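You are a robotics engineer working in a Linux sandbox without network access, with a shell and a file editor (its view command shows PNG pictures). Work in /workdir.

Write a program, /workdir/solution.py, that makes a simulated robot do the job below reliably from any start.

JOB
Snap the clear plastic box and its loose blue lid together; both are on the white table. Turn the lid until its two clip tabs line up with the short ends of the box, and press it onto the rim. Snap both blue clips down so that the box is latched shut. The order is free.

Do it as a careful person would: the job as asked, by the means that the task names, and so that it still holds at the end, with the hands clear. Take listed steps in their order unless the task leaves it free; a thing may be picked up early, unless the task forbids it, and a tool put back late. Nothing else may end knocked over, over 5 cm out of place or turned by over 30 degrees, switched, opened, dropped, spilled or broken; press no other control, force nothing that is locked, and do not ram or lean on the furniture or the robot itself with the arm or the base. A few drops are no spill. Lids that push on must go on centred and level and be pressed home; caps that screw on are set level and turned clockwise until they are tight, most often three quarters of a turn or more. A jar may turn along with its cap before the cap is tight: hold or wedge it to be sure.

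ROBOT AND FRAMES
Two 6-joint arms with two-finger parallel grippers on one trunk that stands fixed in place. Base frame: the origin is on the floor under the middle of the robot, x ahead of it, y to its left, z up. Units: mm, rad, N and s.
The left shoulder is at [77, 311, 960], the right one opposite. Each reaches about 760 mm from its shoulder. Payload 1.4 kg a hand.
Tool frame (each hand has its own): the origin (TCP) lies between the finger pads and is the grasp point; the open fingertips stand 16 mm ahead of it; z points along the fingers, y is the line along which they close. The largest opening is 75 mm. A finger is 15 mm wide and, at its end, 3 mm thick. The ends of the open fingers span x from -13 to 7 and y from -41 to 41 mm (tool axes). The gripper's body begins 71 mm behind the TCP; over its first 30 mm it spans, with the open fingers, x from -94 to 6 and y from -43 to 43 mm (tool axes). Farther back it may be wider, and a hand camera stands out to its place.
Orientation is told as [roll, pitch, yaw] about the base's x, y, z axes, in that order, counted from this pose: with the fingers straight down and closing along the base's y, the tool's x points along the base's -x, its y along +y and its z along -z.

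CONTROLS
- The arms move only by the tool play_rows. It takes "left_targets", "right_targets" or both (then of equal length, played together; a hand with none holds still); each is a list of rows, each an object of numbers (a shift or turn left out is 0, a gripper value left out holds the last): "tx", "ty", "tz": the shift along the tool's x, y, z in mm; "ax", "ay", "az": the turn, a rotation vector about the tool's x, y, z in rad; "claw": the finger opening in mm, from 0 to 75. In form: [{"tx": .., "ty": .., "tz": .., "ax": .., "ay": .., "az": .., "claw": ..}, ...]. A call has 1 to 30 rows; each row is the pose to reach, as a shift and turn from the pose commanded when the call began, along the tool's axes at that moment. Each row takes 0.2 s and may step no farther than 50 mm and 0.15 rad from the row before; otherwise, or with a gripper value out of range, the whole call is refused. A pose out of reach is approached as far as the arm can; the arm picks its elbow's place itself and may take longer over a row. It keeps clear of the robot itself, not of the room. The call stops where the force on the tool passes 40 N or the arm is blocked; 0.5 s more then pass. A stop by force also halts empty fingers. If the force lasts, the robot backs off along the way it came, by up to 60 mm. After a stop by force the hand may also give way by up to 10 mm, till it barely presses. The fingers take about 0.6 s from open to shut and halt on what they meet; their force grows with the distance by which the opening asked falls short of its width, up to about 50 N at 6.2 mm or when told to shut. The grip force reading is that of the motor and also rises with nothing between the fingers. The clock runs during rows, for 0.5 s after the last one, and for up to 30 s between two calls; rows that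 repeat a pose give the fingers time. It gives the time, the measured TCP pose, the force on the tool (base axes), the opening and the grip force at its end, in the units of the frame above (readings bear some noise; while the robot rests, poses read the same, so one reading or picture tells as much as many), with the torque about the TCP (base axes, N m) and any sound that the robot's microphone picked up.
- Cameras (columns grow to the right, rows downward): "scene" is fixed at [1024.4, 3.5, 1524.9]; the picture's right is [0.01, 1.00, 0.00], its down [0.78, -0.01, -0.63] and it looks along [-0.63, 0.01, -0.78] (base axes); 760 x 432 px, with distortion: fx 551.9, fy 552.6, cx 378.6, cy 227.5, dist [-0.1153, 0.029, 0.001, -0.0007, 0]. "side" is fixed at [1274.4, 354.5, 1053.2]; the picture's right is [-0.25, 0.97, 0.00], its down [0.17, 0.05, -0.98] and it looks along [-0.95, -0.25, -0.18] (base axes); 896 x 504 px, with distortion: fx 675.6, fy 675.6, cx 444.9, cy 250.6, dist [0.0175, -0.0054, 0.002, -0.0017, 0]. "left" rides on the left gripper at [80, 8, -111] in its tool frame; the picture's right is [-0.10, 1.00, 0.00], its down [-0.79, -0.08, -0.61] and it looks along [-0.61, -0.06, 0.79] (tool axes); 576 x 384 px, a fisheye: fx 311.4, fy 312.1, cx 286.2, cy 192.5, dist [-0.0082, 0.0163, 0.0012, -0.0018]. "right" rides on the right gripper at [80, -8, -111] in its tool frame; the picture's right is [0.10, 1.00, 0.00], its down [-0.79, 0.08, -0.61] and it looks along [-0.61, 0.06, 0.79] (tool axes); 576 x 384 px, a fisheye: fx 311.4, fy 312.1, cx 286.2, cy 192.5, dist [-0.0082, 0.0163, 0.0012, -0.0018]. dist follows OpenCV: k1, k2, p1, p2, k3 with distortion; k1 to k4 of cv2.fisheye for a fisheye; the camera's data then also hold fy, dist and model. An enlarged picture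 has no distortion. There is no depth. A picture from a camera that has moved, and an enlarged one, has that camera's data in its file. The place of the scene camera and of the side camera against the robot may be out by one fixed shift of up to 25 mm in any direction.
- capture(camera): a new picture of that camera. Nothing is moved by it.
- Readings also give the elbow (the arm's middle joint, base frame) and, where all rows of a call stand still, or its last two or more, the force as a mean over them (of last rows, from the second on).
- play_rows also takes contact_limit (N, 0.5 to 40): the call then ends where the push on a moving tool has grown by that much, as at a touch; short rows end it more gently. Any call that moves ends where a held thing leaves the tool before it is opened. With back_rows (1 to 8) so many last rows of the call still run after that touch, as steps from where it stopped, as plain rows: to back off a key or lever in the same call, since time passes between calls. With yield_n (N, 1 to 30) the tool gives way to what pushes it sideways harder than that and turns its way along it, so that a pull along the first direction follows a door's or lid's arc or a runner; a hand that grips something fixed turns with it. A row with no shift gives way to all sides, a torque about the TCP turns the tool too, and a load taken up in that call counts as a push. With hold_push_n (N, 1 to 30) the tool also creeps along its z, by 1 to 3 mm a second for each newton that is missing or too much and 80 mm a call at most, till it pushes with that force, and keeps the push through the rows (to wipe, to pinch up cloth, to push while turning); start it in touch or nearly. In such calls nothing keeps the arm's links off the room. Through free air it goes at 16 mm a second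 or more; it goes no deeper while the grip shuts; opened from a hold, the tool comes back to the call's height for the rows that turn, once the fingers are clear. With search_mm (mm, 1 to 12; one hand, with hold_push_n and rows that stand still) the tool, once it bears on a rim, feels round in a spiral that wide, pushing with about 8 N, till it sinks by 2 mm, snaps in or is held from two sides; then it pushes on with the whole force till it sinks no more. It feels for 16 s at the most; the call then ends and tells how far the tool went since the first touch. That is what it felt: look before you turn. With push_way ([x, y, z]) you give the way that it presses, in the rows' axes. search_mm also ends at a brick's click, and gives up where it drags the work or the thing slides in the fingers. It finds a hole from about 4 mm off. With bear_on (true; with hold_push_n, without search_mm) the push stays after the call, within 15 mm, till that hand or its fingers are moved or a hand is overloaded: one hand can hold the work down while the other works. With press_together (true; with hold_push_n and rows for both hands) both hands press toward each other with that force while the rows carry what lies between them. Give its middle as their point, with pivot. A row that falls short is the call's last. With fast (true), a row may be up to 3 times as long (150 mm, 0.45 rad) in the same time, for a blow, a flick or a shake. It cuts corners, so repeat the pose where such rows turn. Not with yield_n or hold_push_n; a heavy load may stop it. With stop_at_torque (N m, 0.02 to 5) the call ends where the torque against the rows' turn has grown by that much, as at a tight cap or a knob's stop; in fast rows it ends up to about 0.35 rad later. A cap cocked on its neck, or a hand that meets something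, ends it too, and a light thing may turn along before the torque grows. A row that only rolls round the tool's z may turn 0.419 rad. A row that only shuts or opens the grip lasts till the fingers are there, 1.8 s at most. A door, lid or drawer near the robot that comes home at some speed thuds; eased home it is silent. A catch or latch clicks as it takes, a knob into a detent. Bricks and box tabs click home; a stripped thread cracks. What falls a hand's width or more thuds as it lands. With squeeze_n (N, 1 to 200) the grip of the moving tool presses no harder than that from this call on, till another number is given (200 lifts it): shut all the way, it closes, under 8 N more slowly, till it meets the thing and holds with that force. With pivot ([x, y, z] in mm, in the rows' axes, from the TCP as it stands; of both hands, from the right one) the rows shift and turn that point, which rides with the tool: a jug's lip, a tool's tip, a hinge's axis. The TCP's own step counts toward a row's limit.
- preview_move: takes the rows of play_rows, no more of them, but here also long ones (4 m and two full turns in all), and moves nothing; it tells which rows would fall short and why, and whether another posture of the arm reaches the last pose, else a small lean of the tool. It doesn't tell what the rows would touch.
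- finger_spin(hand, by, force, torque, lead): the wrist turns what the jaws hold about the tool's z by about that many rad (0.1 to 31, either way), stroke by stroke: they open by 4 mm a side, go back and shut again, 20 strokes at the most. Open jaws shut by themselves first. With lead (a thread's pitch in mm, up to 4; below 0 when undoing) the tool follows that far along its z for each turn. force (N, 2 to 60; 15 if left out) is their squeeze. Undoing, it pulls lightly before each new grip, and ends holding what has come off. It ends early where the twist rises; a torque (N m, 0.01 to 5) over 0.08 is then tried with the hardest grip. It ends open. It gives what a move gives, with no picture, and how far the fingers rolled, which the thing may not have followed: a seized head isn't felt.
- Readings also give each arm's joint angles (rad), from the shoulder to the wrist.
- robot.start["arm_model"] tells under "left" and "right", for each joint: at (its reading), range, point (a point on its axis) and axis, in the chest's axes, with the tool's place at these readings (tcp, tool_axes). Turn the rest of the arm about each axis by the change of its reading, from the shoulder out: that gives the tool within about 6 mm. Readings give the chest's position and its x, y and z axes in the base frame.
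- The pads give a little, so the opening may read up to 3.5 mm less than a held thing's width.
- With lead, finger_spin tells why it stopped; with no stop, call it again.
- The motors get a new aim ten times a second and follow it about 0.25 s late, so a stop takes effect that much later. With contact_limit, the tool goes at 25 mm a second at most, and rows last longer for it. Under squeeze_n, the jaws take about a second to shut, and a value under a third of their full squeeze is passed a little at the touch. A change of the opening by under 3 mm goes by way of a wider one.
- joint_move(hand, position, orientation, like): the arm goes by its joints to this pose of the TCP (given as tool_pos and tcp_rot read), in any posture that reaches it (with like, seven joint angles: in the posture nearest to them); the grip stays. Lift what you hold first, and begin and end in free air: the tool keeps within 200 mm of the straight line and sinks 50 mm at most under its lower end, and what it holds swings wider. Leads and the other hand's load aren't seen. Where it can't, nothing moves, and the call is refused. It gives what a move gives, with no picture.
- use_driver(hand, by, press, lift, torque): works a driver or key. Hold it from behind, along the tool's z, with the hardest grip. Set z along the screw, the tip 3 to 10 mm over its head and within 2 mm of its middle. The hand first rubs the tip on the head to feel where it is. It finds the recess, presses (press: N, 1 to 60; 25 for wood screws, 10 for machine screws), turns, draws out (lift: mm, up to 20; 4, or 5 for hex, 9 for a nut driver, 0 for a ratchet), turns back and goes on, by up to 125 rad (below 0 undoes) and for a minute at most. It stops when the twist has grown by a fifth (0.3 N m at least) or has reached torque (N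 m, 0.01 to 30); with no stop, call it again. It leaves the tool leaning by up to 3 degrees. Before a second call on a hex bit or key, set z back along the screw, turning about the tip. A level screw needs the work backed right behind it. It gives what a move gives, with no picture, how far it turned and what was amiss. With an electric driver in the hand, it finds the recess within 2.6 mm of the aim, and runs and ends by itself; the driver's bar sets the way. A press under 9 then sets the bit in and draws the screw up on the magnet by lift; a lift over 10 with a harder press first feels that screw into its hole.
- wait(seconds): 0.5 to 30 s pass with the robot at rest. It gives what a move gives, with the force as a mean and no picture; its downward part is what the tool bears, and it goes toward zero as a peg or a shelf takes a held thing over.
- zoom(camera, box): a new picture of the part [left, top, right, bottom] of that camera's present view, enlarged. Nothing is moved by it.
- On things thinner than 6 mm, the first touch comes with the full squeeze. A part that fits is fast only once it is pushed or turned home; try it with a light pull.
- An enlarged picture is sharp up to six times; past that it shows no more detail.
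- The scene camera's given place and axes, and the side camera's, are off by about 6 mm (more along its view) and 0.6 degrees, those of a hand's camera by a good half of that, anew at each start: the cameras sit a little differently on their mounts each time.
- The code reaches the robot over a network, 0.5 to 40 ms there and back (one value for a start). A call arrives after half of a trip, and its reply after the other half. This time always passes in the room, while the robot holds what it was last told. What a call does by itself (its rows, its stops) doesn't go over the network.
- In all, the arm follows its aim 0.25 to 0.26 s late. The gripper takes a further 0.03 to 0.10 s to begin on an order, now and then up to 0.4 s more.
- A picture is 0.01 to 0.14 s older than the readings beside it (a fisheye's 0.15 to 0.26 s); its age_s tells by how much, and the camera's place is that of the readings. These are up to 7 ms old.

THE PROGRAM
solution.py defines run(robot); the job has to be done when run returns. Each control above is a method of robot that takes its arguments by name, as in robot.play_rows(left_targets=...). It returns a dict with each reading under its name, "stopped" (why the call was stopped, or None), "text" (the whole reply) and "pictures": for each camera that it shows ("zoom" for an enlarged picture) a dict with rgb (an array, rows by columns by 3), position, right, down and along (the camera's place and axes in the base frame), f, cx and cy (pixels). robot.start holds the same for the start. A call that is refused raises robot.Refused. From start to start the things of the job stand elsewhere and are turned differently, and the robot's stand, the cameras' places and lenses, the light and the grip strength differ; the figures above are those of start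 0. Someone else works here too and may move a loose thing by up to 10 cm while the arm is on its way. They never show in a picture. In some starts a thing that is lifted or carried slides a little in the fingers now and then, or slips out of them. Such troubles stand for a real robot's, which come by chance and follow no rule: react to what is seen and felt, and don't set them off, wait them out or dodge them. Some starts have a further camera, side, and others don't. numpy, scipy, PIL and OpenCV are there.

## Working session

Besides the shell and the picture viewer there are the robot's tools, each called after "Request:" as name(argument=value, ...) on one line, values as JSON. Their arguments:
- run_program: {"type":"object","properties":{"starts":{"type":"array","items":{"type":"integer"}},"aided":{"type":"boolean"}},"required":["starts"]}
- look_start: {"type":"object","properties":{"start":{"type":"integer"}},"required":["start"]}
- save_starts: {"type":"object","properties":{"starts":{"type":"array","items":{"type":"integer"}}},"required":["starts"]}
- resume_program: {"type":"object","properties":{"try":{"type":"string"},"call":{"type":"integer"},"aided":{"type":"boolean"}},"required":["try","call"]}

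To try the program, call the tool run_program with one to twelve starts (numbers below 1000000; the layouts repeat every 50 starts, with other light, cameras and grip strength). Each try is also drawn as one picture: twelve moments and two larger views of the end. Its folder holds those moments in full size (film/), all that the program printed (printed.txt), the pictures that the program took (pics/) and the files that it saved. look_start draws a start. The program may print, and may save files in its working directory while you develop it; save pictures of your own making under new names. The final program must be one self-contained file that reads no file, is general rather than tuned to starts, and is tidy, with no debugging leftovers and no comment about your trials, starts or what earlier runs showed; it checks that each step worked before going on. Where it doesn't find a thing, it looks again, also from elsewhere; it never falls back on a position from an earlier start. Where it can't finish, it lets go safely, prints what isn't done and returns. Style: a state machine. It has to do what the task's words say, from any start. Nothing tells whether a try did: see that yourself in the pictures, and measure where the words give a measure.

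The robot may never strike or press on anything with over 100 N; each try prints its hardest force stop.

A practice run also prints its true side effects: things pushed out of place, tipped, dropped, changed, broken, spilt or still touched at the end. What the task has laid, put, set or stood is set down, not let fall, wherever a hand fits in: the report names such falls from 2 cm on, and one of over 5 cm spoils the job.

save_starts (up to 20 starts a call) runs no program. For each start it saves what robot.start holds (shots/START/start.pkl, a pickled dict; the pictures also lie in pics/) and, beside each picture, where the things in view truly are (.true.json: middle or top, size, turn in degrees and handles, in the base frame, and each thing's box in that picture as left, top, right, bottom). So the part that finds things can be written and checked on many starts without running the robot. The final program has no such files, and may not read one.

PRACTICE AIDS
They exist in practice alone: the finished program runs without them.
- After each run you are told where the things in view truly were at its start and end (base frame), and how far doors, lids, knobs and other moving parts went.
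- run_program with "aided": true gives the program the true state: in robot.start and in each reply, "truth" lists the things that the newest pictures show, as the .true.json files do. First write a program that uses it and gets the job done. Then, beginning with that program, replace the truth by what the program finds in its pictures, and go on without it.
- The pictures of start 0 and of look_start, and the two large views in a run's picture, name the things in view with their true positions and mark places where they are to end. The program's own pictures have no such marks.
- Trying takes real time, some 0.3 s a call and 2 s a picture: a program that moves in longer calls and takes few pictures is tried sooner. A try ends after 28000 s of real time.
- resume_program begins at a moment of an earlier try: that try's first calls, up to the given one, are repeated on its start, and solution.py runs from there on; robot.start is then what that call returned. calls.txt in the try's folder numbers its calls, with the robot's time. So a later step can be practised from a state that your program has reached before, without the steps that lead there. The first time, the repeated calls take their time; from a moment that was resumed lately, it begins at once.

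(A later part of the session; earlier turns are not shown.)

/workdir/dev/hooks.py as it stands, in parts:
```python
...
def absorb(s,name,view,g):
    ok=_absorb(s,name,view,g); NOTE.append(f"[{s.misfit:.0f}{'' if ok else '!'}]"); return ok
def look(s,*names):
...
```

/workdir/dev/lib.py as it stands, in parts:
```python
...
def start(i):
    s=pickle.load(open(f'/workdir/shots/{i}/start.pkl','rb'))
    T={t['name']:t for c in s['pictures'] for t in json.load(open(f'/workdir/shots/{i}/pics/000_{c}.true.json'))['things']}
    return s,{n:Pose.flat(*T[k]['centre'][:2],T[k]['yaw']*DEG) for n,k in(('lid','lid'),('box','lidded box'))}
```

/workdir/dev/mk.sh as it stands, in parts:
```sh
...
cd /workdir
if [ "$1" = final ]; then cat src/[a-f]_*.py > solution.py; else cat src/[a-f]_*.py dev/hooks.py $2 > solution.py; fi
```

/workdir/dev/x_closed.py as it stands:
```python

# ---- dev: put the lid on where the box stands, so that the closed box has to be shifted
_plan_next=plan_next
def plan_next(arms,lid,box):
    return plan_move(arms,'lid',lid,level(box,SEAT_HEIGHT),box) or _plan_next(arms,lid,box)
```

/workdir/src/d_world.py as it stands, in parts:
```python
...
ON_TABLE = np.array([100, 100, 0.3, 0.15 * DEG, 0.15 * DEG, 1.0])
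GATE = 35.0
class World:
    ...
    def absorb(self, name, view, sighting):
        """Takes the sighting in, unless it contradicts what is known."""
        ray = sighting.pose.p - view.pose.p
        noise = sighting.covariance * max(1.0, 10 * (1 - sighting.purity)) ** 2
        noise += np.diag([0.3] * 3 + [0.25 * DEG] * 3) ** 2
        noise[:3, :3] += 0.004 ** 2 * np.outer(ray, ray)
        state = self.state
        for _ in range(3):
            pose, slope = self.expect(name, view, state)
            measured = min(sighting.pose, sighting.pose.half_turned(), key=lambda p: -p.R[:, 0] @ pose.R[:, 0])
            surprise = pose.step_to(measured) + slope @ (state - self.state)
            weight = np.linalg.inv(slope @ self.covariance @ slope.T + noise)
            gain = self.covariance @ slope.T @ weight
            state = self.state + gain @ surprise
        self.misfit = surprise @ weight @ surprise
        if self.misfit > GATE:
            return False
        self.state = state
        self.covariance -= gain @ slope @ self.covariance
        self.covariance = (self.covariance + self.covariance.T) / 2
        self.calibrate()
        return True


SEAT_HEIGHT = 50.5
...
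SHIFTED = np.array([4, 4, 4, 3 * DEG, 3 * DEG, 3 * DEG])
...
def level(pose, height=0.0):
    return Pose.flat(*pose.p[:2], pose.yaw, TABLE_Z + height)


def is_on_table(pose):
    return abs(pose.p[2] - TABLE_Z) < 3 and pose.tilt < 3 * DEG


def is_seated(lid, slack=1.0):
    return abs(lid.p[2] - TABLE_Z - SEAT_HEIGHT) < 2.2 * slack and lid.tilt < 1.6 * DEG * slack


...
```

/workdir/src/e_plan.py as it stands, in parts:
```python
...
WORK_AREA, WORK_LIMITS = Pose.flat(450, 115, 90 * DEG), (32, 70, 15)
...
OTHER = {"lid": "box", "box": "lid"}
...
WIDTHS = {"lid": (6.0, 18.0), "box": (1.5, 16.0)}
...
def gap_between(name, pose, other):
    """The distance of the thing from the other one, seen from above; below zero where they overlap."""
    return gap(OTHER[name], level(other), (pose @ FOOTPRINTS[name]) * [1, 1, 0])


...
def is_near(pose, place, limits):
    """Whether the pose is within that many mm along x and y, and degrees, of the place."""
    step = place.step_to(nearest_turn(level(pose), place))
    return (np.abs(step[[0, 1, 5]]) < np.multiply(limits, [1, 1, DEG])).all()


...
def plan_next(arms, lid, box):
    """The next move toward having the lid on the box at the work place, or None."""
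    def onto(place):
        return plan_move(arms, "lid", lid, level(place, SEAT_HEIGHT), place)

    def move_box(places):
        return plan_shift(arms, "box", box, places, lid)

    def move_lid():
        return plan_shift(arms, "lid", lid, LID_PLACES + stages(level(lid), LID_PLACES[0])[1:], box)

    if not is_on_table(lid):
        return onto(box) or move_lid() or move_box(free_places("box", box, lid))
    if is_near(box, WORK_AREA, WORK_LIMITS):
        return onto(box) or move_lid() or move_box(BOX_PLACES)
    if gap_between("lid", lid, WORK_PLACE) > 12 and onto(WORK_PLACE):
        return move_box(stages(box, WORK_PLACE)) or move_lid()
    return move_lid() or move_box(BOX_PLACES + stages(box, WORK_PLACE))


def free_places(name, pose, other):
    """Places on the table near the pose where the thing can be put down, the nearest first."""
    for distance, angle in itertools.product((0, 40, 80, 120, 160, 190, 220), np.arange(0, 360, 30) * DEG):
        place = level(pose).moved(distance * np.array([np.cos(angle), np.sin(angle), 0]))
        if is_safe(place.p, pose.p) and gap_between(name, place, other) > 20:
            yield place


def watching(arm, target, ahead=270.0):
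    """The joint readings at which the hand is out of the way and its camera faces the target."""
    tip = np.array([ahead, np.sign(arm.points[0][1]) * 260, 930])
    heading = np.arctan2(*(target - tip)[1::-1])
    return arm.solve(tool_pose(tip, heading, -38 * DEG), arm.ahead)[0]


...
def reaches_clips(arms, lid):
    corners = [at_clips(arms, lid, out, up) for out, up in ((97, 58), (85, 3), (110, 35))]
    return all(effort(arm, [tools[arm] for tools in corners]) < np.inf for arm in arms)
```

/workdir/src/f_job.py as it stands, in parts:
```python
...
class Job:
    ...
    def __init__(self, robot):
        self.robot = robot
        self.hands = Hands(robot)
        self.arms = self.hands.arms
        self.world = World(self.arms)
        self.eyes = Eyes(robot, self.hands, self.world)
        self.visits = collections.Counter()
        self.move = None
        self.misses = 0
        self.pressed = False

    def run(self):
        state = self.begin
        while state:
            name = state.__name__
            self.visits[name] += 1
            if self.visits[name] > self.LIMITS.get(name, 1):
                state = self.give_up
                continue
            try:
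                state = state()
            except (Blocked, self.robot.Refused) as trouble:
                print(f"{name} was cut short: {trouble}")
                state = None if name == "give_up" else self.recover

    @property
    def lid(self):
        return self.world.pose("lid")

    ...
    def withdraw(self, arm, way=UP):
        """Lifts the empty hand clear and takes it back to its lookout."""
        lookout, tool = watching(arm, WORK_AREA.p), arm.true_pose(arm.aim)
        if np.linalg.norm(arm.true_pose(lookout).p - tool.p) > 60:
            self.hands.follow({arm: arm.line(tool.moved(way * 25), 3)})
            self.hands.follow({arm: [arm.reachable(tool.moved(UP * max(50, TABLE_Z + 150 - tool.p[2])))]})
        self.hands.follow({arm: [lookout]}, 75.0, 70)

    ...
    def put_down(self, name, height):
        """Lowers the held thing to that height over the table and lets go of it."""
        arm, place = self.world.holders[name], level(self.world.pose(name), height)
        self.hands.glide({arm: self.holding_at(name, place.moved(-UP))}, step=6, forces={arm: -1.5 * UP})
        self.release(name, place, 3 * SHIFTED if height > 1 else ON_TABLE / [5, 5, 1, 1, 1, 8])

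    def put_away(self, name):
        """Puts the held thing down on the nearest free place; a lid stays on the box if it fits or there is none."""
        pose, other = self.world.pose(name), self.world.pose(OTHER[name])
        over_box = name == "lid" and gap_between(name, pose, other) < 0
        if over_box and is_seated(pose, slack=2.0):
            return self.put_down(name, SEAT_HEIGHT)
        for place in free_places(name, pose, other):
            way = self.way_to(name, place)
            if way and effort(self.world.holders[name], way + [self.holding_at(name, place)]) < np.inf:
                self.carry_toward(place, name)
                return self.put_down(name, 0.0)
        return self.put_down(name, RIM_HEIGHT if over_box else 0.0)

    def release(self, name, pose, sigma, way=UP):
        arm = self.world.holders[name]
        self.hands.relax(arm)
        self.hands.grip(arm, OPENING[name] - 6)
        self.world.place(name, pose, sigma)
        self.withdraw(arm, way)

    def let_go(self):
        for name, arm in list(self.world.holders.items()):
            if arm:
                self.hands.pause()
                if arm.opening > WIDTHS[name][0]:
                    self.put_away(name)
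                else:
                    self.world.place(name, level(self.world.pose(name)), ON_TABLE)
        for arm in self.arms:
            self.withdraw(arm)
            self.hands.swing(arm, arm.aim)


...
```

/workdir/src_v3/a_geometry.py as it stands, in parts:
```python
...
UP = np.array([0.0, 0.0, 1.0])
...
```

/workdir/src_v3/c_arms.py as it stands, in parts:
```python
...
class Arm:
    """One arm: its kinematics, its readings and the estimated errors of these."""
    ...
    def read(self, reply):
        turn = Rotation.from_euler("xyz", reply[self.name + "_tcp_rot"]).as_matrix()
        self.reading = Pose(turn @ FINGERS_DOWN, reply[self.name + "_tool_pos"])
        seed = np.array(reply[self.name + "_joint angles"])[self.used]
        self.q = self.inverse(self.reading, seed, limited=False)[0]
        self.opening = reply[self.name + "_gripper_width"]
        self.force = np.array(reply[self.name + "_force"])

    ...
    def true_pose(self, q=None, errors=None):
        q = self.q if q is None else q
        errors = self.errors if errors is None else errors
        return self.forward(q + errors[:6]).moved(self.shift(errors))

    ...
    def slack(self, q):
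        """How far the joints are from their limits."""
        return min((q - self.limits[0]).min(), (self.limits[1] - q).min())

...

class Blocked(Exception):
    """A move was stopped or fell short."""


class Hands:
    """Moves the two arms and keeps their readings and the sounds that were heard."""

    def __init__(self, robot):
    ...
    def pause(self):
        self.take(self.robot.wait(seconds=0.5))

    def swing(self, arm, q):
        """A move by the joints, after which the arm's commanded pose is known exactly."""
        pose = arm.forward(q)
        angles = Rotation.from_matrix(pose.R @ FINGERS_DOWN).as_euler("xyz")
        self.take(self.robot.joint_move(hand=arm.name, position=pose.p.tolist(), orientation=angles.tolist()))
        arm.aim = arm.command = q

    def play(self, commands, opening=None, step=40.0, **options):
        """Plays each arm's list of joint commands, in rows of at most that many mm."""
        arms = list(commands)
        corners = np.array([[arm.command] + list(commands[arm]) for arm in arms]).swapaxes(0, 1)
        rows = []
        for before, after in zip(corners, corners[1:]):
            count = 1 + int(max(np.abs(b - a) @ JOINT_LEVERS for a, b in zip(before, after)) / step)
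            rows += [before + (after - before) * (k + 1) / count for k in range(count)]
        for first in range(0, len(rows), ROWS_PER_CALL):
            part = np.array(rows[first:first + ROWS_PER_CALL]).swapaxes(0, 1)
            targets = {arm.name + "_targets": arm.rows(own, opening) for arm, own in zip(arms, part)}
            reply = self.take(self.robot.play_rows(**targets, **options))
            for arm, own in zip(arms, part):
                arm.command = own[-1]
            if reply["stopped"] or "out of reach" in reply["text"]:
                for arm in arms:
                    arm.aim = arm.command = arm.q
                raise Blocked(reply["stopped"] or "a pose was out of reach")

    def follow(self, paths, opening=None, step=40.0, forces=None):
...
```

View /workdir/runs/041_start6/film.png

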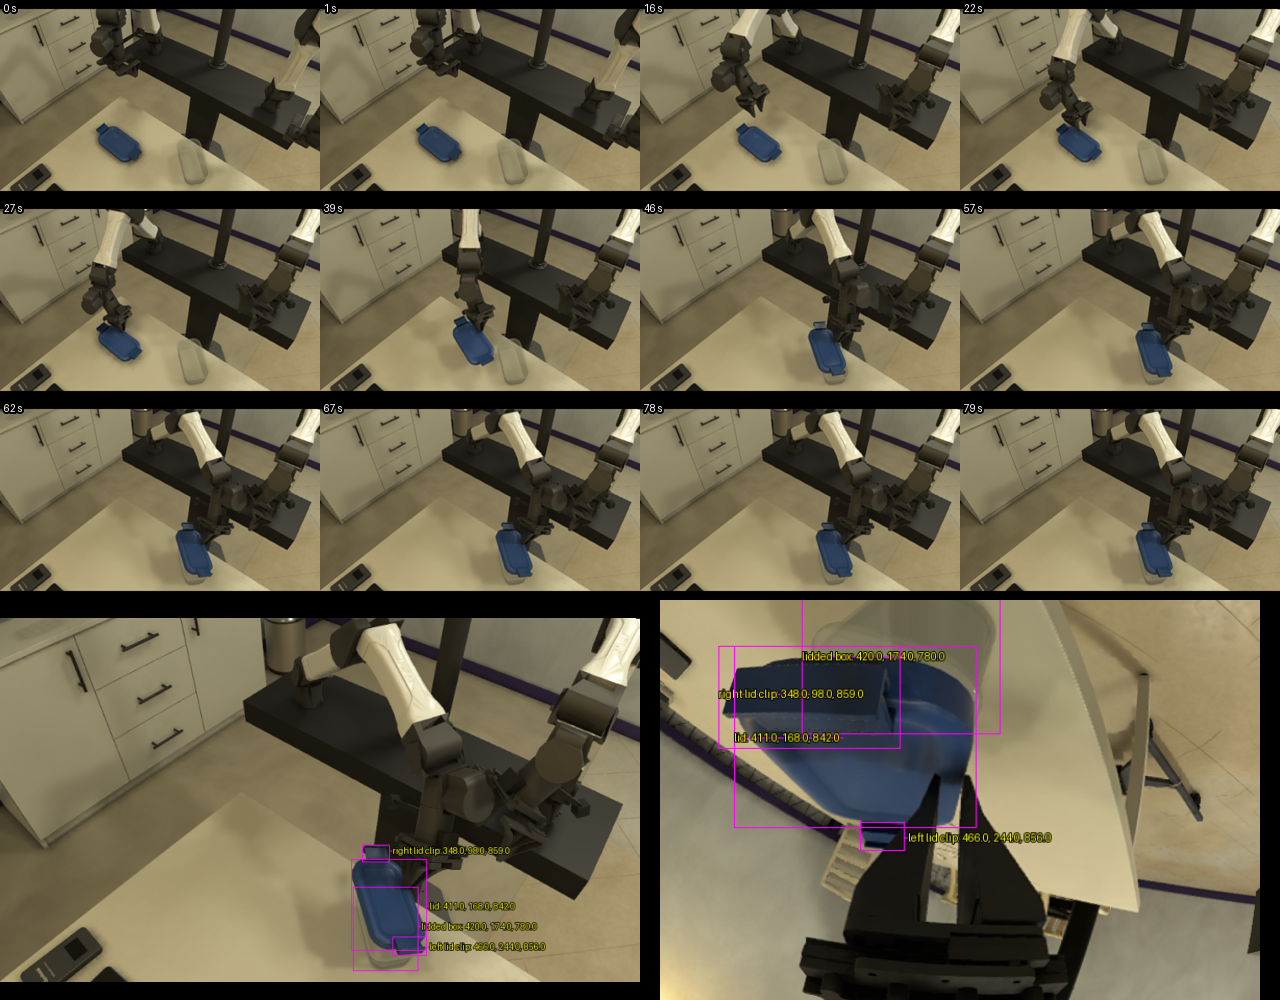

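```bash
cd /workdir && grep "out of reach" runs/028_start12/log.txt | cut -c1-250; python3 - <<'E'
def sub(p,*pairs):
    s=open(p).read()
    for a,b in pairs:
        assert a in s,(p,a); s=s.replace(a,b)
    open(p,'w').write(s)
sub('src/c_arms.py',
('''class Blocked(Exception):
    """A move was stopped or fell short."""
''','''class Blocked(Exception):
    """A move was stopped or fell short."""


class Crowded(Blocked):
    """A move fell short because the other arm was in the way."""
'''),
('''                raise Blocked(reply["stopped"] or "a pose was out of reach")
''','''                if "meet the other arm" in reply["text"]:
                    raise Crowded("the other arm was in the way")
                raise Blocked(reply["stopped"] or "a pose was out of reach")
'''))
sub('src/e_plan.py',
('''def watching(arm, target, ahead=270.0):
    """The joint readings at which the hand is out of the way and its camera faces the target."""
    tip = np.array([ahead, np.sign(arm.points[0][1]) * 260, 930])
''','''def watching(arm, target, ahead=270.0, wider=0.0):
    """The joint readings at which the hand is out of the way and its camera faces the target."""
    tip = np.array([ahead, {"left": 350 + wider, "right": -260 - wider}[arm.name], 930])
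'''))
sub('src/f_job.py',
('''        self.misses = 0
        self.pressed = False

''','''        self.missed_pinches = 0
        self.setbacks = 0
        self.extra_room = 0.0
        self.pressed = False

'''),
('self.misses','self.missed_pinches'),
('''                state = state()
            except (Blocked, self.robot.Refused) as trouble:
                print(f"{name} was cut short: {trouble}")
''','''                state = state()
                self.setbacks = 0
            except (Blocked, self.robot.Refused) as trouble:
                print(f"{name} was cut short: {trouble}")
                self.setbacks += 1
                if isinstance(trouble, Crowded):
                    self.extra_room = 110.0
'''),
('lookout, tool = watching(arm, WORK_AREA.p), arm','lookout, tool = watching(arm, WORK_AREA.p, wider=self.extra_room), arm'),
('''        """Puts the held thing down on the nearest free place; a lid stays on the box if it fits or there is none."""
        pose, other = self.world.pose(name), self.world.pose(OTHER[name])
        over_box = name == "lid" and gap_between(name, pose, other) < 0
        if over_box and is_seated(pose, slack=2.0):
            return self.put_down(name, SEAT_HEIGHT)
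        for place in free_places(name, pose, other):
''','''        """Puts the held thing down on the nearest free place; a lid stays on the box if it fits or there is none.

        If that keeps being cut short, the thing is put down where it is, and at last just let go."""
        pose, other = self.world.pose(name), self.world.pose(OTHER[name])
        over_box = name == "lid" and gap_between(name, pose, other) < 0
        if self.setbacks > 4:
            return self.release(name, pose, 3 * SHIFTED)
        if over_box and is_seated(pose, slack=2.0):
            return self.put_down(name, SEAT_HEIGHT)
        for place in free_places(name, pose, other) if self.setbacks < 3 else ():
'''),
('''        for name, arm in list(self.world.holders.items()):
            if arm:
                self.hands.pause()
                if arm.opening > WIDTHS[name][0]:
                    self.put_away(name)
                else:
                    self.world.place(name, level(self.world.pose(name)), ON_TABLE)
        for arm in self.arms:
            self.withdraw(arm)
            self.hands.swing(arm, arm.aim)
''','''        """Takes the empty hands back to their lookouts, then has the other one put down what it holds."""
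        self.hands.pause()
        for name, arm in list(self.world.holders.items()):
            if arm and arm.opening < WIDTHS[name][0]:
                self.world.place(name, level(self.world.pose(name)), ON_TABLE)
        for arm in self.arms:
            if arm not in self.world.holders.values():
                self.withdraw(arm)
        for name, arm in list(self.world.holders.items()):
            if arm:
                self.put_away(name)
        for arm in self.arms:
            self.hands.swing(arm, arm.aim)
'''))
E
cat > /tmp/lk.py <<'E'
exec(open('/workdir/dev/lib.py').read())
for i in (0,7,11,20):
    s,T=start(i); arms=[Arm(n,s) for n in('left','right')]
    for a in arms:
        for kw in ({},{'wider':110},{'ahead':350}):
            q=watching(a,WORK_AREA.p,**kw); print(a.name[0],(a.true_pose(q)@(UP*15)).round(),'%.2f'%a.slack(q),end=' | ')
    print()
E
python3 /tmp/lk.py
cat > dev/x_crowd.py <<'E'

# ---- dev: the old, near lookout of the left hand, to provoke a meeting of the arms
_watching=watching
def watching(arm,target,ahead=270.,wider=0.): return _watching(arm,target,ahead,wider-(90 if arm.name=='left' else 0))
E
dev/mk.sh dev "dev/x_closed.py dev/x_crowd.py"
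```

```text
   TEXT [240.3, 105] ["left hand out of reach, approached as far as the arm can: row 20 (row 20: the arm would meet the robot's body; short by 1.0 mm and 0.07 rad)"]
   TEXT [261.1, 115] ["left hand out of reach, approached as far as the arm can: row 21 (row 21: the arm would meet the robot's body; short by 2.0 mm and 0.052 rad)"]
   TEXT [302.8, 139] ["left hand out of reach, approached as far as the arm can: row 9 (row 9: the arm would meet the robot's body; short by 1.0 mm and 0.052 rad)"]
   TEXT [322.5, 149] ["left hand out of reach, approached as far as the arm can: row 22 (row 22: the arm would meet the robot's body; short by 1.0 mm and 0.052 rad)"]
l [270. 350. 930.] 0.36 | l [274. 457. 930.] 0.00 | l [350. 350. 930.] 0.33 | r [ 270. -260.  930.] 0.48 | r [ 270. -370.  930.] 0.06 | r [ 350. -260.  930.] 0.46 | 
l [270. 350. 930.] 0.36 | l [274. 457. 930.] 0.00 | l [350. 350. 930.] 0.33 | r [ 270. -260.  930.] 0.49 | r [ 270. -370.  930.] 0.06 | r [ 350. -260.  930.] 0.46 | 
l [270. 350. 930.] 0.35 | l [274. 457. 930.] 0.00 | l [350. 350. 930.] 0.33 | r [ 270. -260.  930.] 0.49 | r [ 270. -370.  930.] 0.06 | r [ 350. -260.  930.] 0.46 | 
l [270. 350. 930.] 0.36 | l [274. 457. 930.] 0.00 | l [350. 350. 930.] 0.33 | r [ 270. -260.  930.] 0.49 | r [ 270. -370.  930.] 0.06 | r [ 350. -260.  930.] 0.46 | 
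```

Request:
run_program(starts=[6], aided=true)

```text
start 6: the program ran to its end; ended at 321 s after 200 calls; force stops 0; side effects: charger box was pushed out of place; picture: runs/042_start6/film.png
truly, at the start (base frame, mm): lidded box middle [420.0, 174.0, 780.0], turned 49.0 degrees; right lid clip middle [520.0, -194.0, 775.0], turned to 98.6 degrees (shut 0.0, open 100.0); left lid clip middle [520.0, -7.0, 775.0], turned to 98.6 degrees (shut 0.0, open 100.0); lid middle [520.0, -100.0, 758.0], turned -90.0 degrees
truly, at the end (base frame, mm): lidded box middle [445.0, 139.0, 780.0], turned 90.0 degrees; right lid clip middle [444.0, 54.0, 804.0], turned to -0.0 degrees (shut 0.0, open 100.0); left lid clip middle [445.0, 224.0, 804.0], turned to -0.0 degrees (shut 0.0, open 100.0); lid middle [445.0, 139.0, 809.0], turned -91.0 degrees
truly, parts that move: right lid clip turns from 0 (shut) to 100 (open) degrees: 98.6 at the start, -0 to 98.6 on the way, -0 at the end; left lid clip turns from 0 (shut) to 100 (open) degrees: 98.6 at the start, -0 to 98.6 on the way, -0 at the end
pick_lid was cut short: the other arm was in the way
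Done: the lid is on the box and both clips are shut.
surv6 pick2 reco1 set_1 shif1 pres1 snap1
```

```bash
cd /workdir && python3 - <<'E'
def sub(p,*pairs):
    s=open(p).read()
    for a,b in pairs:
        assert a in s,(p,a); s=s.replace(a,b)
    open(p,'w').write(s)
sub('src/e_plan.py',
('''    if not is_on_table(lid):
        return onto(box) or move_lid() or move_box(free_places("box", box, lid))
    if is_near(box, WORK_AREA, WORK_LIMITS):
''','''    if not is_on_table(lid):
        if reaches_clips(arms, box) and (move := onto(box)):
            return move
        return move_lid() or move_box(free_places("box", box, lid))
    if is_near(box, WORK_AREA, WORK_LIMITS):
'''))
sub('src/d_world.py',
('''        self.misfit = surprise @ weight @ surprise
        if self.misfit > GATE:
''','''        if surprise @ weight @ surprise > GATE:
'''))
sub('dev/hooks.py',("""NOTE.append(f"[{s.misfit:.0f}{'' if ok else '!'}]")""","""NOTE.append('ok' if ok else '!')"""))
s=open('src/a_geometry.py').read()
open('src/a_geometry.py','w').write('''"""Puts the blue lid on the clear box, presses it home and snaps both clips down.

The box is first set down where both hands reach its ends. One hand then hooks the lid over its rim,
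lowers it and presses on it, and both hands fold the clips down together. After each step the robot
looks again and chooses the next one from what it sees, so a slip or a moved thing just adds steps.
The state machine is the class Job at the end. Units are mm, rad and N, in the base frame.
"""

'''+s)
E
dev/mk.sh final; awk 'length>120{print FILENAME": "FNR": "length}' src/*.py; python3 -m pyflakes solution.py 2>&1 | head; python3 -m pycodestyle --max-line-length=120 solution.py 2>&1 | head -20
python3 - <<'E'
import ast,re,collections
s=open('/workdir/solution.py').read(); t=ast.parse(s)
words=collections.Counter(re.findall(r'\w+',s))
for n in ast.walk(t):
    if isinstance(n,(ast.FunctionDef,ast.ClassDef)) and words[n.name]<2 and not n.name.startswith('__'): print('unused def',n.name)
    if isinstance(n,ast.Name) and isinstance(n.ctx,ast.Store) and words[n.id]<2: print('unused name',n.id)
    if isinstance(n,ast.Attribute) and isinstance(n.ctx,ast.Store) and len(re.findall(r'\.'+n.attr+r'\b',s))<2: print('unused attr',n.attr)
    if isinstance(n,ast.FunctionDef):
        used={m.id for m in ast.walk(n) if isinstance(m,ast.Name) and isinstance(m.ctx,ast.Load)}
        for a in n.args.args:
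            if a.arg not in used and a.arg!='self': print('unused arg',n.name,a.arg)
        for m in ast.walk(n):
            if isinstance(m,ast.Name) and isinstance(m.ctx,ast.Store) and m.id not in used and m.id!='_': print('unused local',n.name,m.id)
print(len(s.split('\n')))
E
grep -n -B3 "^# -----" solution.py | grep -v "^--" | cut -c1-70; grep -n "\.force\b\|hands\.left\|hands\.right\|self\.left\|self\.right" solution.py
```

```text
src/f_job.py: 75: 122
src/f_job.py: 170: 123
src/f_job.py: 187: 128
python3.13: No module named pyflakes
python3.13: No module named pycodestyle
unused local search score
unused local search score
unused attr force
unused attr left
unused attr right
1494
20-DEG = np.pi / 180
21-
22-
23:# ---------------------------------------------------------------- 
73-        return np.arccos(np.clip(self.R[2, 2], -1, 1))
74-
75-
76:# ---------------------------------------------------------------- 
135-SHAPES = {"lid": LID, "box": box_shape()}
136-
137-
138:# ----------------------------------------------------------------
208-    return np.array(covered) / view.px_per_mm(lid.p) ** 2
209-
210-
211:# ----------------------------------------------------------------
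338-    return max(60.0, cv2.arcLength(hull, True) / max(3.0, 1.5 * vi
339-
340-
341:# ----------------------------------------------------------------
457-    return Pose(turns[0].as_matrix(), places[0])
458-
459-
460:# ----------------------------------------------------------------
690-        self.play({arm: [arm.command] * 2}, opening, **options)
691-
692-
693:# ----------------------------------------------------------------
926-        return (votes[:, 0] > votes[:, 1:].max(1) + 30).all()
927-
928-
929:# ----------------------------------------------------------------
1198-    return all(effort(arm, [tools[arm] for tools in corners]) < n
1199-
1200-
1201:# ---------------------------------------------------------------
506:        self.force = np.array(reply[self.name + "_force"])
617:        self.left, self.right = self.arms = Arm("left", robot.start), Arm("right", robot.start)
```

```bash
cd /workdir; ls; wc -l src/*.py; cat dev/mk.sh; awk 'length>120{print FILENAME": "FNR}' src/*.py
```

```text
dev
pics
runs
shots
solution.py
src
src_v0
src_v1
src_v2
src_v3
start0
   75 src/a_geometry.py
  384 src/b_vision.py
  233 src/c_arms.py
  236 src/d_world.py
  272 src/e_plan.py
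  293 src/f_job.py
 1493 total
#!/bin/bash
# mk.sh dev [extra.py] -> solution.py with logging hooks ; mk.sh final -> clean solution.py
cd /workdir
if [ "$1" = final ]; then cat src/[a-f]_*.py > solution.py; else cat src/[a-f]_*.py dev/hooks.py $2 > solution.py; fi
src/f_job.py: 75
src/f_job.py: 170
src/f_job.py: 187
```

```bash
cd /workdir; cat src/f_job.py
```

```text
# ---------------------------------------------------------------- the job

class Job:
    """The state machine. Each state is a method that does one step and gives the next state."""

    LIMITS = {"survey": 50, "search": 8, "shift": 16, "pick_lid": 12, "set_lid": 14,
              "press_lid": 5, "snap_clips": 5, "recover": 16}

    def __init__(self, robot):
        self.robot = robot
        self.hands = Hands(robot)
        self.arms = self.hands.arms
        self.world = World(self.arms)
        self.eyes = Eyes(robot, self.hands, self.world)
        self.visits = collections.Counter()
        self.move = None
        self.missed_pinches = 0
        self.setbacks = 0
        self.extra_room = 0.0
        self.pressed = False

    def run(self):
        state = self.begin
        while state:
            name = state.__name__
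            self.visits[name] += 1
            if self.visits[name] > self.LIMITS.get(name, 1):
                state = self.give_up
                continue
            try:
                state = state()
                self.setbacks = 0
            except (Blocked, self.robot.Refused) as trouble:
                print(f"{name} was cut short: {trouble}")
                self.setbacks += 1
                if isinstance(trouble, Crowded):
                    self.extra_room = 110.0
                state = None if name == "give_up" else self.recover

    @property
    def lid(self):
        return self.world.pose("lid")

    @property
    def box(self):
        return self.world.pose("box")

    # ---- states

    def begin(self):
        self.eyes.look()
        for arm in self.arms:
            self.hands.swing(arm, watching(arm, WORK_AREA.p))
        return self.survey

    def survey(self):
        """Looks at both things and chooses the next step."""
        if len(self.eyes.look()) < 2:
            return self.search
        if not is_seated(self.lid):
            self.pressed = False
            self.move = plan_next(self.arms, self.lid, self.box)
            if self.move and self.move.goal.p[2] > TABLE_Z + 1:
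                return self.pick_lid
        elif self.clips_are_shut():
            return self.finish
        elif reaches_clips(self.arms, self.lid) and plan_press(self.arms, self.lid):
            return self.snap_clips if self.pressed else self.press_lid
        else:
            self.move = plan_shift(self.arms, "lid", self.lid, stages(self.lid, level(WORK_PLACE, SEAT_HEIGHT)), None)
        return self.shift if self.move else self.search

    def search(self):
        """Takes the hands to other lookouts, which also clears the fixed cameras' view."""
        targets = ((500, 100), (500, -50)), ((550, 280), (550, -180)), ((650, 150), (650, -100)), ((400, 100), (400, -50))
        for arm, (x, y) in zip(self.arms, targets[self.visits["search"] % len(targets)]):
            self.hands.follow({arm: [watching(arm, np.array([x, y, TABLE_Z]), ahead=350.0)]})
        return self.survey

    def shift(self):
        """Moves the lid out of the way, or the box to where both hands reach its ends."""
        if self.take_hold():
            self.carry_toward(self.move.goal)
            self.put_down(self.move.name, self.move.goal.p[2] - TABLE_Z)
        return self.survey

    def pick_lid(self):
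        """Picks the lid up and turns it, over the box, until its clips face the box's short ends."""
        if not self.take_hold():
            return self.survey
        self.carry_toward(level(nearest_turn(self.box, self.move.goal), SEAT_HEIGHT))
        return self.set_lid

    def set_lid(self):
        """Hooks the lid's long edge over the box's and draws it tight, which lines the two up, and lowers the rest."""
        arm, before = self.world.holders["lid"], self.box

        def tool(offset, depth, tilt):
            return self.holding_at("lid", hooking(nearest_turn(self.box, self.lid), offset, depth, tilt))

        if effort(arm, [tool(10, -12, HOOK_TILT), tool(-11, 11.5, 0)]) == np.inf:
            return self.recover
        self.hands.glide({arm: tool(10, -12, HOOK_TILT)}, step=14)
        if len(self.eyes.look()) < 2:
            return self.recover
        if not is_near(self.box, before, (12, 12, 8)):
            return self.set_lid
        self.hands.sounds.clear()
        for offset, depth in ((10, -4), (10, 7), (2, 7), (-6, 7)):
            self.hands.glide({arm: tool(offset, depth, HOOK_TILT)}, step=3)
            self.hands.settle(arm, tool(offset, depth, HOOK_TILT), 3, (1.5 if offset > 0 else 3, 1.5))
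        for offset, depth, tilt in ((-8, 8, 10), (-10, 9, 4), (-11, 11.5, 0)):
            self.hands.glide({arm: tool(offset, depth, tilt)}, step=3)
        self.world.loosen("lid", SHIFTED / 2)
        self.world.place("box", level(self.lid), ON_TABLE / [10, 10, 1, 1, 1, 20])
        if "lid" in self.eyes.look() and is_seated(self.lid, slack=1.8) and is_near(self.box, self.lid, (8, 8, 5)):
            self.release("lid", self.lid, SHIFTED)
            return self.survey
        self.hands.glide({arm: arm.true_pose().moved(UP * 25)}, step=6)
        return self.set_lid

    def press_lid(self):
        """Presses on the lid's middle with the shut fingers until it is home."""
        arm, tool = plan_press(self.arms, self.lid)
        middle = self.lid.p
        if self.hover({arm: tool.moved(UP * HOVER)}, 0.0, "lid"):
            tool = tool.moved(self.lid.p - middle)
            self.hands.glide({arm: tool.moved(UP * 12)}, step=8)
            self.hands.settle(arm, tool.moved(UP * 12), 3, (1.5, 4))
            self.hands.glide({arm: tool}, step=4)
            for force in (7.0, 14.0, 20.0):
                self.hands.glide({arm: tool}, forces={arm: -force * UP})
                if "snap" in self.hands.sounds and force > 10:
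                    break
            self.pressed = True
            self.hands.glide({arm: tool})
            self.withdraw(arm)
            self.world.loosen("lid", NUDGED)
        return self.survey

    def snap_clips(self):
        """Folds both clips down at once, so that each hand's push holds the box against the other's."""
        def tips(out, up):
            return at_clips(self.arms, self.lid, out, up)

        if self.hover(tips(97, 55), 0.0, "lid"):
            for arm, tool in tips(96, 45).items():
                self.hands.settle(arm, tool)
            self.hands.glide(tips(96, 10), step=5)
            self.hands.glide(tips(93, 4), step=3)
            inward = {arm: 8 * unit((self.lid.p - tool.p) * [1, 1, 0]) for arm, tool in tips(88, 3).items()}
            self.hands.glide(tips(87, 3), step=1.5, forces=inward)
            self.hands.glide(tips(92, 4), step=2)
            self.hands.glide(tips(110, 10), step=6)
            self.world.loosen("lid", NUDGED)
            for arm in self.arms:
                self.withdraw(arm)
        return self.survey

    def recover(self):
        """Puts down what is held and takes the hands back to their lookouts."""
        self.let_go()
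        return self.survey

    def finish(self):
        print("Done: the lid is on the box and both clips are shut.")

    def give_up(self):
        on = "lid" in self.world.anchors and is_seated(self.lid)
        print("Not done:", "the clips aren't both shut." if on else "the lid isn't on the box, and the clips aren't shut.")
        self.let_go()

    # ---- steps that the states share

    def clips_are_shut(self):
        """Both must be seen shut, and have been heard to click or else have been pushed a second time."""
        is_sure = self.hands.sounds.count("click") >= 2 or self.visits["snap_clips"] > 1
        return is_sure and self.eyes.shows_clips_shut()

    def hover(self, tools, opening, name):
        """Takes the hands to the tool poses and looks again; withdraws them unless the things have stayed put."""
        before = self.lid, self.box
        for arm, tool in tools.items():
            above = tool.moved(UP * max(20, TABLE_Z + 140 - tool.p[2]))
            self.hands.follow({arm: [arm.reachable(above)]}, opening, 70)
            self.hands.glide({arm: tool}, opening)
        if name in self.eyes.look() and all(is_near(now, then, (20, 20, 8)) for now, then in zip((self.lid, self.box), before)):
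            return True
        for arm in tools:
            self.withdraw(arm)
        return False

    def withdraw(self, arm, way=UP):
        """Lifts the empty hand clear and takes it back to its lookout."""
        lookout, tool = watching(arm, WORK_AREA.p, wider=self.extra_room), arm.true_pose(arm.aim)
        if np.linalg.norm(arm.true_pose(lookout).p - tool.p) > 60:
            self.hands.follow({arm: arm.line(tool.moved(way * 25), 3)})
            self.hands.follow({arm: [arm.reachable(tool.moved(UP * max(50, TABLE_Z + 150 - tool.p[2])))]})
        self.hands.follow({arm: [lookout]}, 75.0, 70)

    def take_hold(self):
        """Pinches the thing of the planned move and lifts it a little; gives whether it is held."""
        name, arm, start, _, grip, tipping = self.move
        out, closed = (start @ tipping).R[:, 2], is_seated(self.lid)
        if not self.hover({arm: (start @ tipping @ grip).moved(HOVER * out)}, OPENING[name], name):
            return False
        pose = when_pinched(name, nearest_turn(self.world.pose(name), start), grip)
        tool = pose @ tipping @ grip
        self.hands.glide({arm: tool.moved(30 * out)}, step=8)
        self.hands.settle(arm, tool.moved(30 * out), 3, (1.5, 4))
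        self.hands.glide({arm: tool}, step=5)
        if name == "lid" and (closed or is_on_table(pose)):
            self.hands.glide({arm: tool.moved(-UP)}, forces={arm: -2.5 * UP})
        elif name == "lid":
            self.hands.settle(arm, tool.moved(-min(2 * self.missed_pinches, 6) * out), 4, (2.0, 1.0))
        self.hands.grip(arm, 0.0, squeeze_n=SQUEEZE[name])
        self.world.place(name, pose @ tipping, SHIFTED + tipping.tilt / 3 * np.array([0, 0, 0, 1, 1, 0]), holder=arm)
        self.missed_pinches = 0 if WIDTHS[name][0] < arm.opening < WIDTHS[name][1] else self.missed_pinches + 1
        if self.missed_pinches:
            self.release(name, pose, ON_TABLE if is_on_table(pose) else 3 * SHIFTED, out)
            return False
        if not closed:
            self.hands.glide({arm: arm.true_pose().moved(UP * LIFT[name])}, step=6)
        if name not in self.eyes.look():
            raise Blocked(f"the {name} isn't seen in the hand")
        return True

    def holding_at(self, name, pose):
        """The tool's pose at which the held thing has that pose."""
        return pose @ self.world.pose(name).inv() @ self.world.holders[name].true_pose()

    def way_to(self, name, goal):
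        """The tool's poses that take the held thing to just over the goal."""
        pose = self.world.pose(name)
        other = None if is_seated(pose, slack=2.0) else self.world.pose(OTHER[name])
        return [self.holding_at(name, step) for step in route(name, pose, goal, other)[2:-1]]

    def carry_toward(self, goal, name=None):
        name = name or self.move.name
        arm = self.world.holders[name]
        for tool in self.way_to(name, goal):
            self.hands.glide({arm: tool}, step=14)
            if arm.opening < WIDTHS[name][0]:
                raise Blocked(f"the {name} slipped out of the fingers")

    def put_down(self, name, height):
        """Lowers the held thing to that height over the table and lets go of it."""
        arm, place = self.world.holders[name], level(self.world.pose(name), height)
        self.hands.glide({arm: self.holding_at(name, place.moved(-UP))}, step=6, forces={arm: -1.5 * UP})
        self.release(name, place, 3 * SHIFTED if height > 1 else ON_TABLE / [5, 5, 1, 1, 1, 8])

    def put_away(self, name):
        """Puts the held thing down on the nearest free place; a lid stays on the box if it fits or there is none.

        If that keeps being cut short, the thing is put down where it is, and at last just let go."""
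        pose, other = self.world.pose(name), self.world.pose(OTHER[name])
        over_box = name == "lid" and gap_between(name, pose, other) < 0
        if self.setbacks > 4:
            return self.release(name, pose, 3 * SHIFTED)
        if over_box and is_seated(pose, slack=2.0):
            return self.put_down(name, SEAT_HEIGHT)
        for place in free_places(name, pose, other) if self.setbacks < 3 else ():
            way = self.way_to(name, place)
            if way and effort(self.world.holders[name], way + [self.holding_at(name, place)]) < np.inf:
                self.carry_toward(place, name)
                return self.put_down(name, 0.0)
        return self.put_down(name, RIM_HEIGHT if over_box else 0.0)

    def release(self, name, pose, sigma, way=UP):
        arm = self.world.holders[name]
        self.hands.relax(arm)
        self.hands.grip(arm, OPENING[name] - 6)
        self.world.place(name, pose, sigma)
        self.withdraw(arm, way)

    def let_go(self):
        """Takes the empty hands back to their lookouts, then has the other one put down what it holds."""
        self.hands.pause()
        for name, arm in list(self.world.holders.items()):
            if arm and arm.opening < WIDTHS[name][0]:
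                self.world.place(name, level(self.world.pose(name)), ON_TABLE)
        for arm in self.arms:
            if arm not in self.world.holders.values():
                self.withdraw(arm)
        for name, arm in list(self.world.holders.items()):
            if arm:
                self.put_away(name)
        for arm in self.arms:
            self.hands.swing(arm, arm.aim)


def run(robot):
    Job(robot).run()
```

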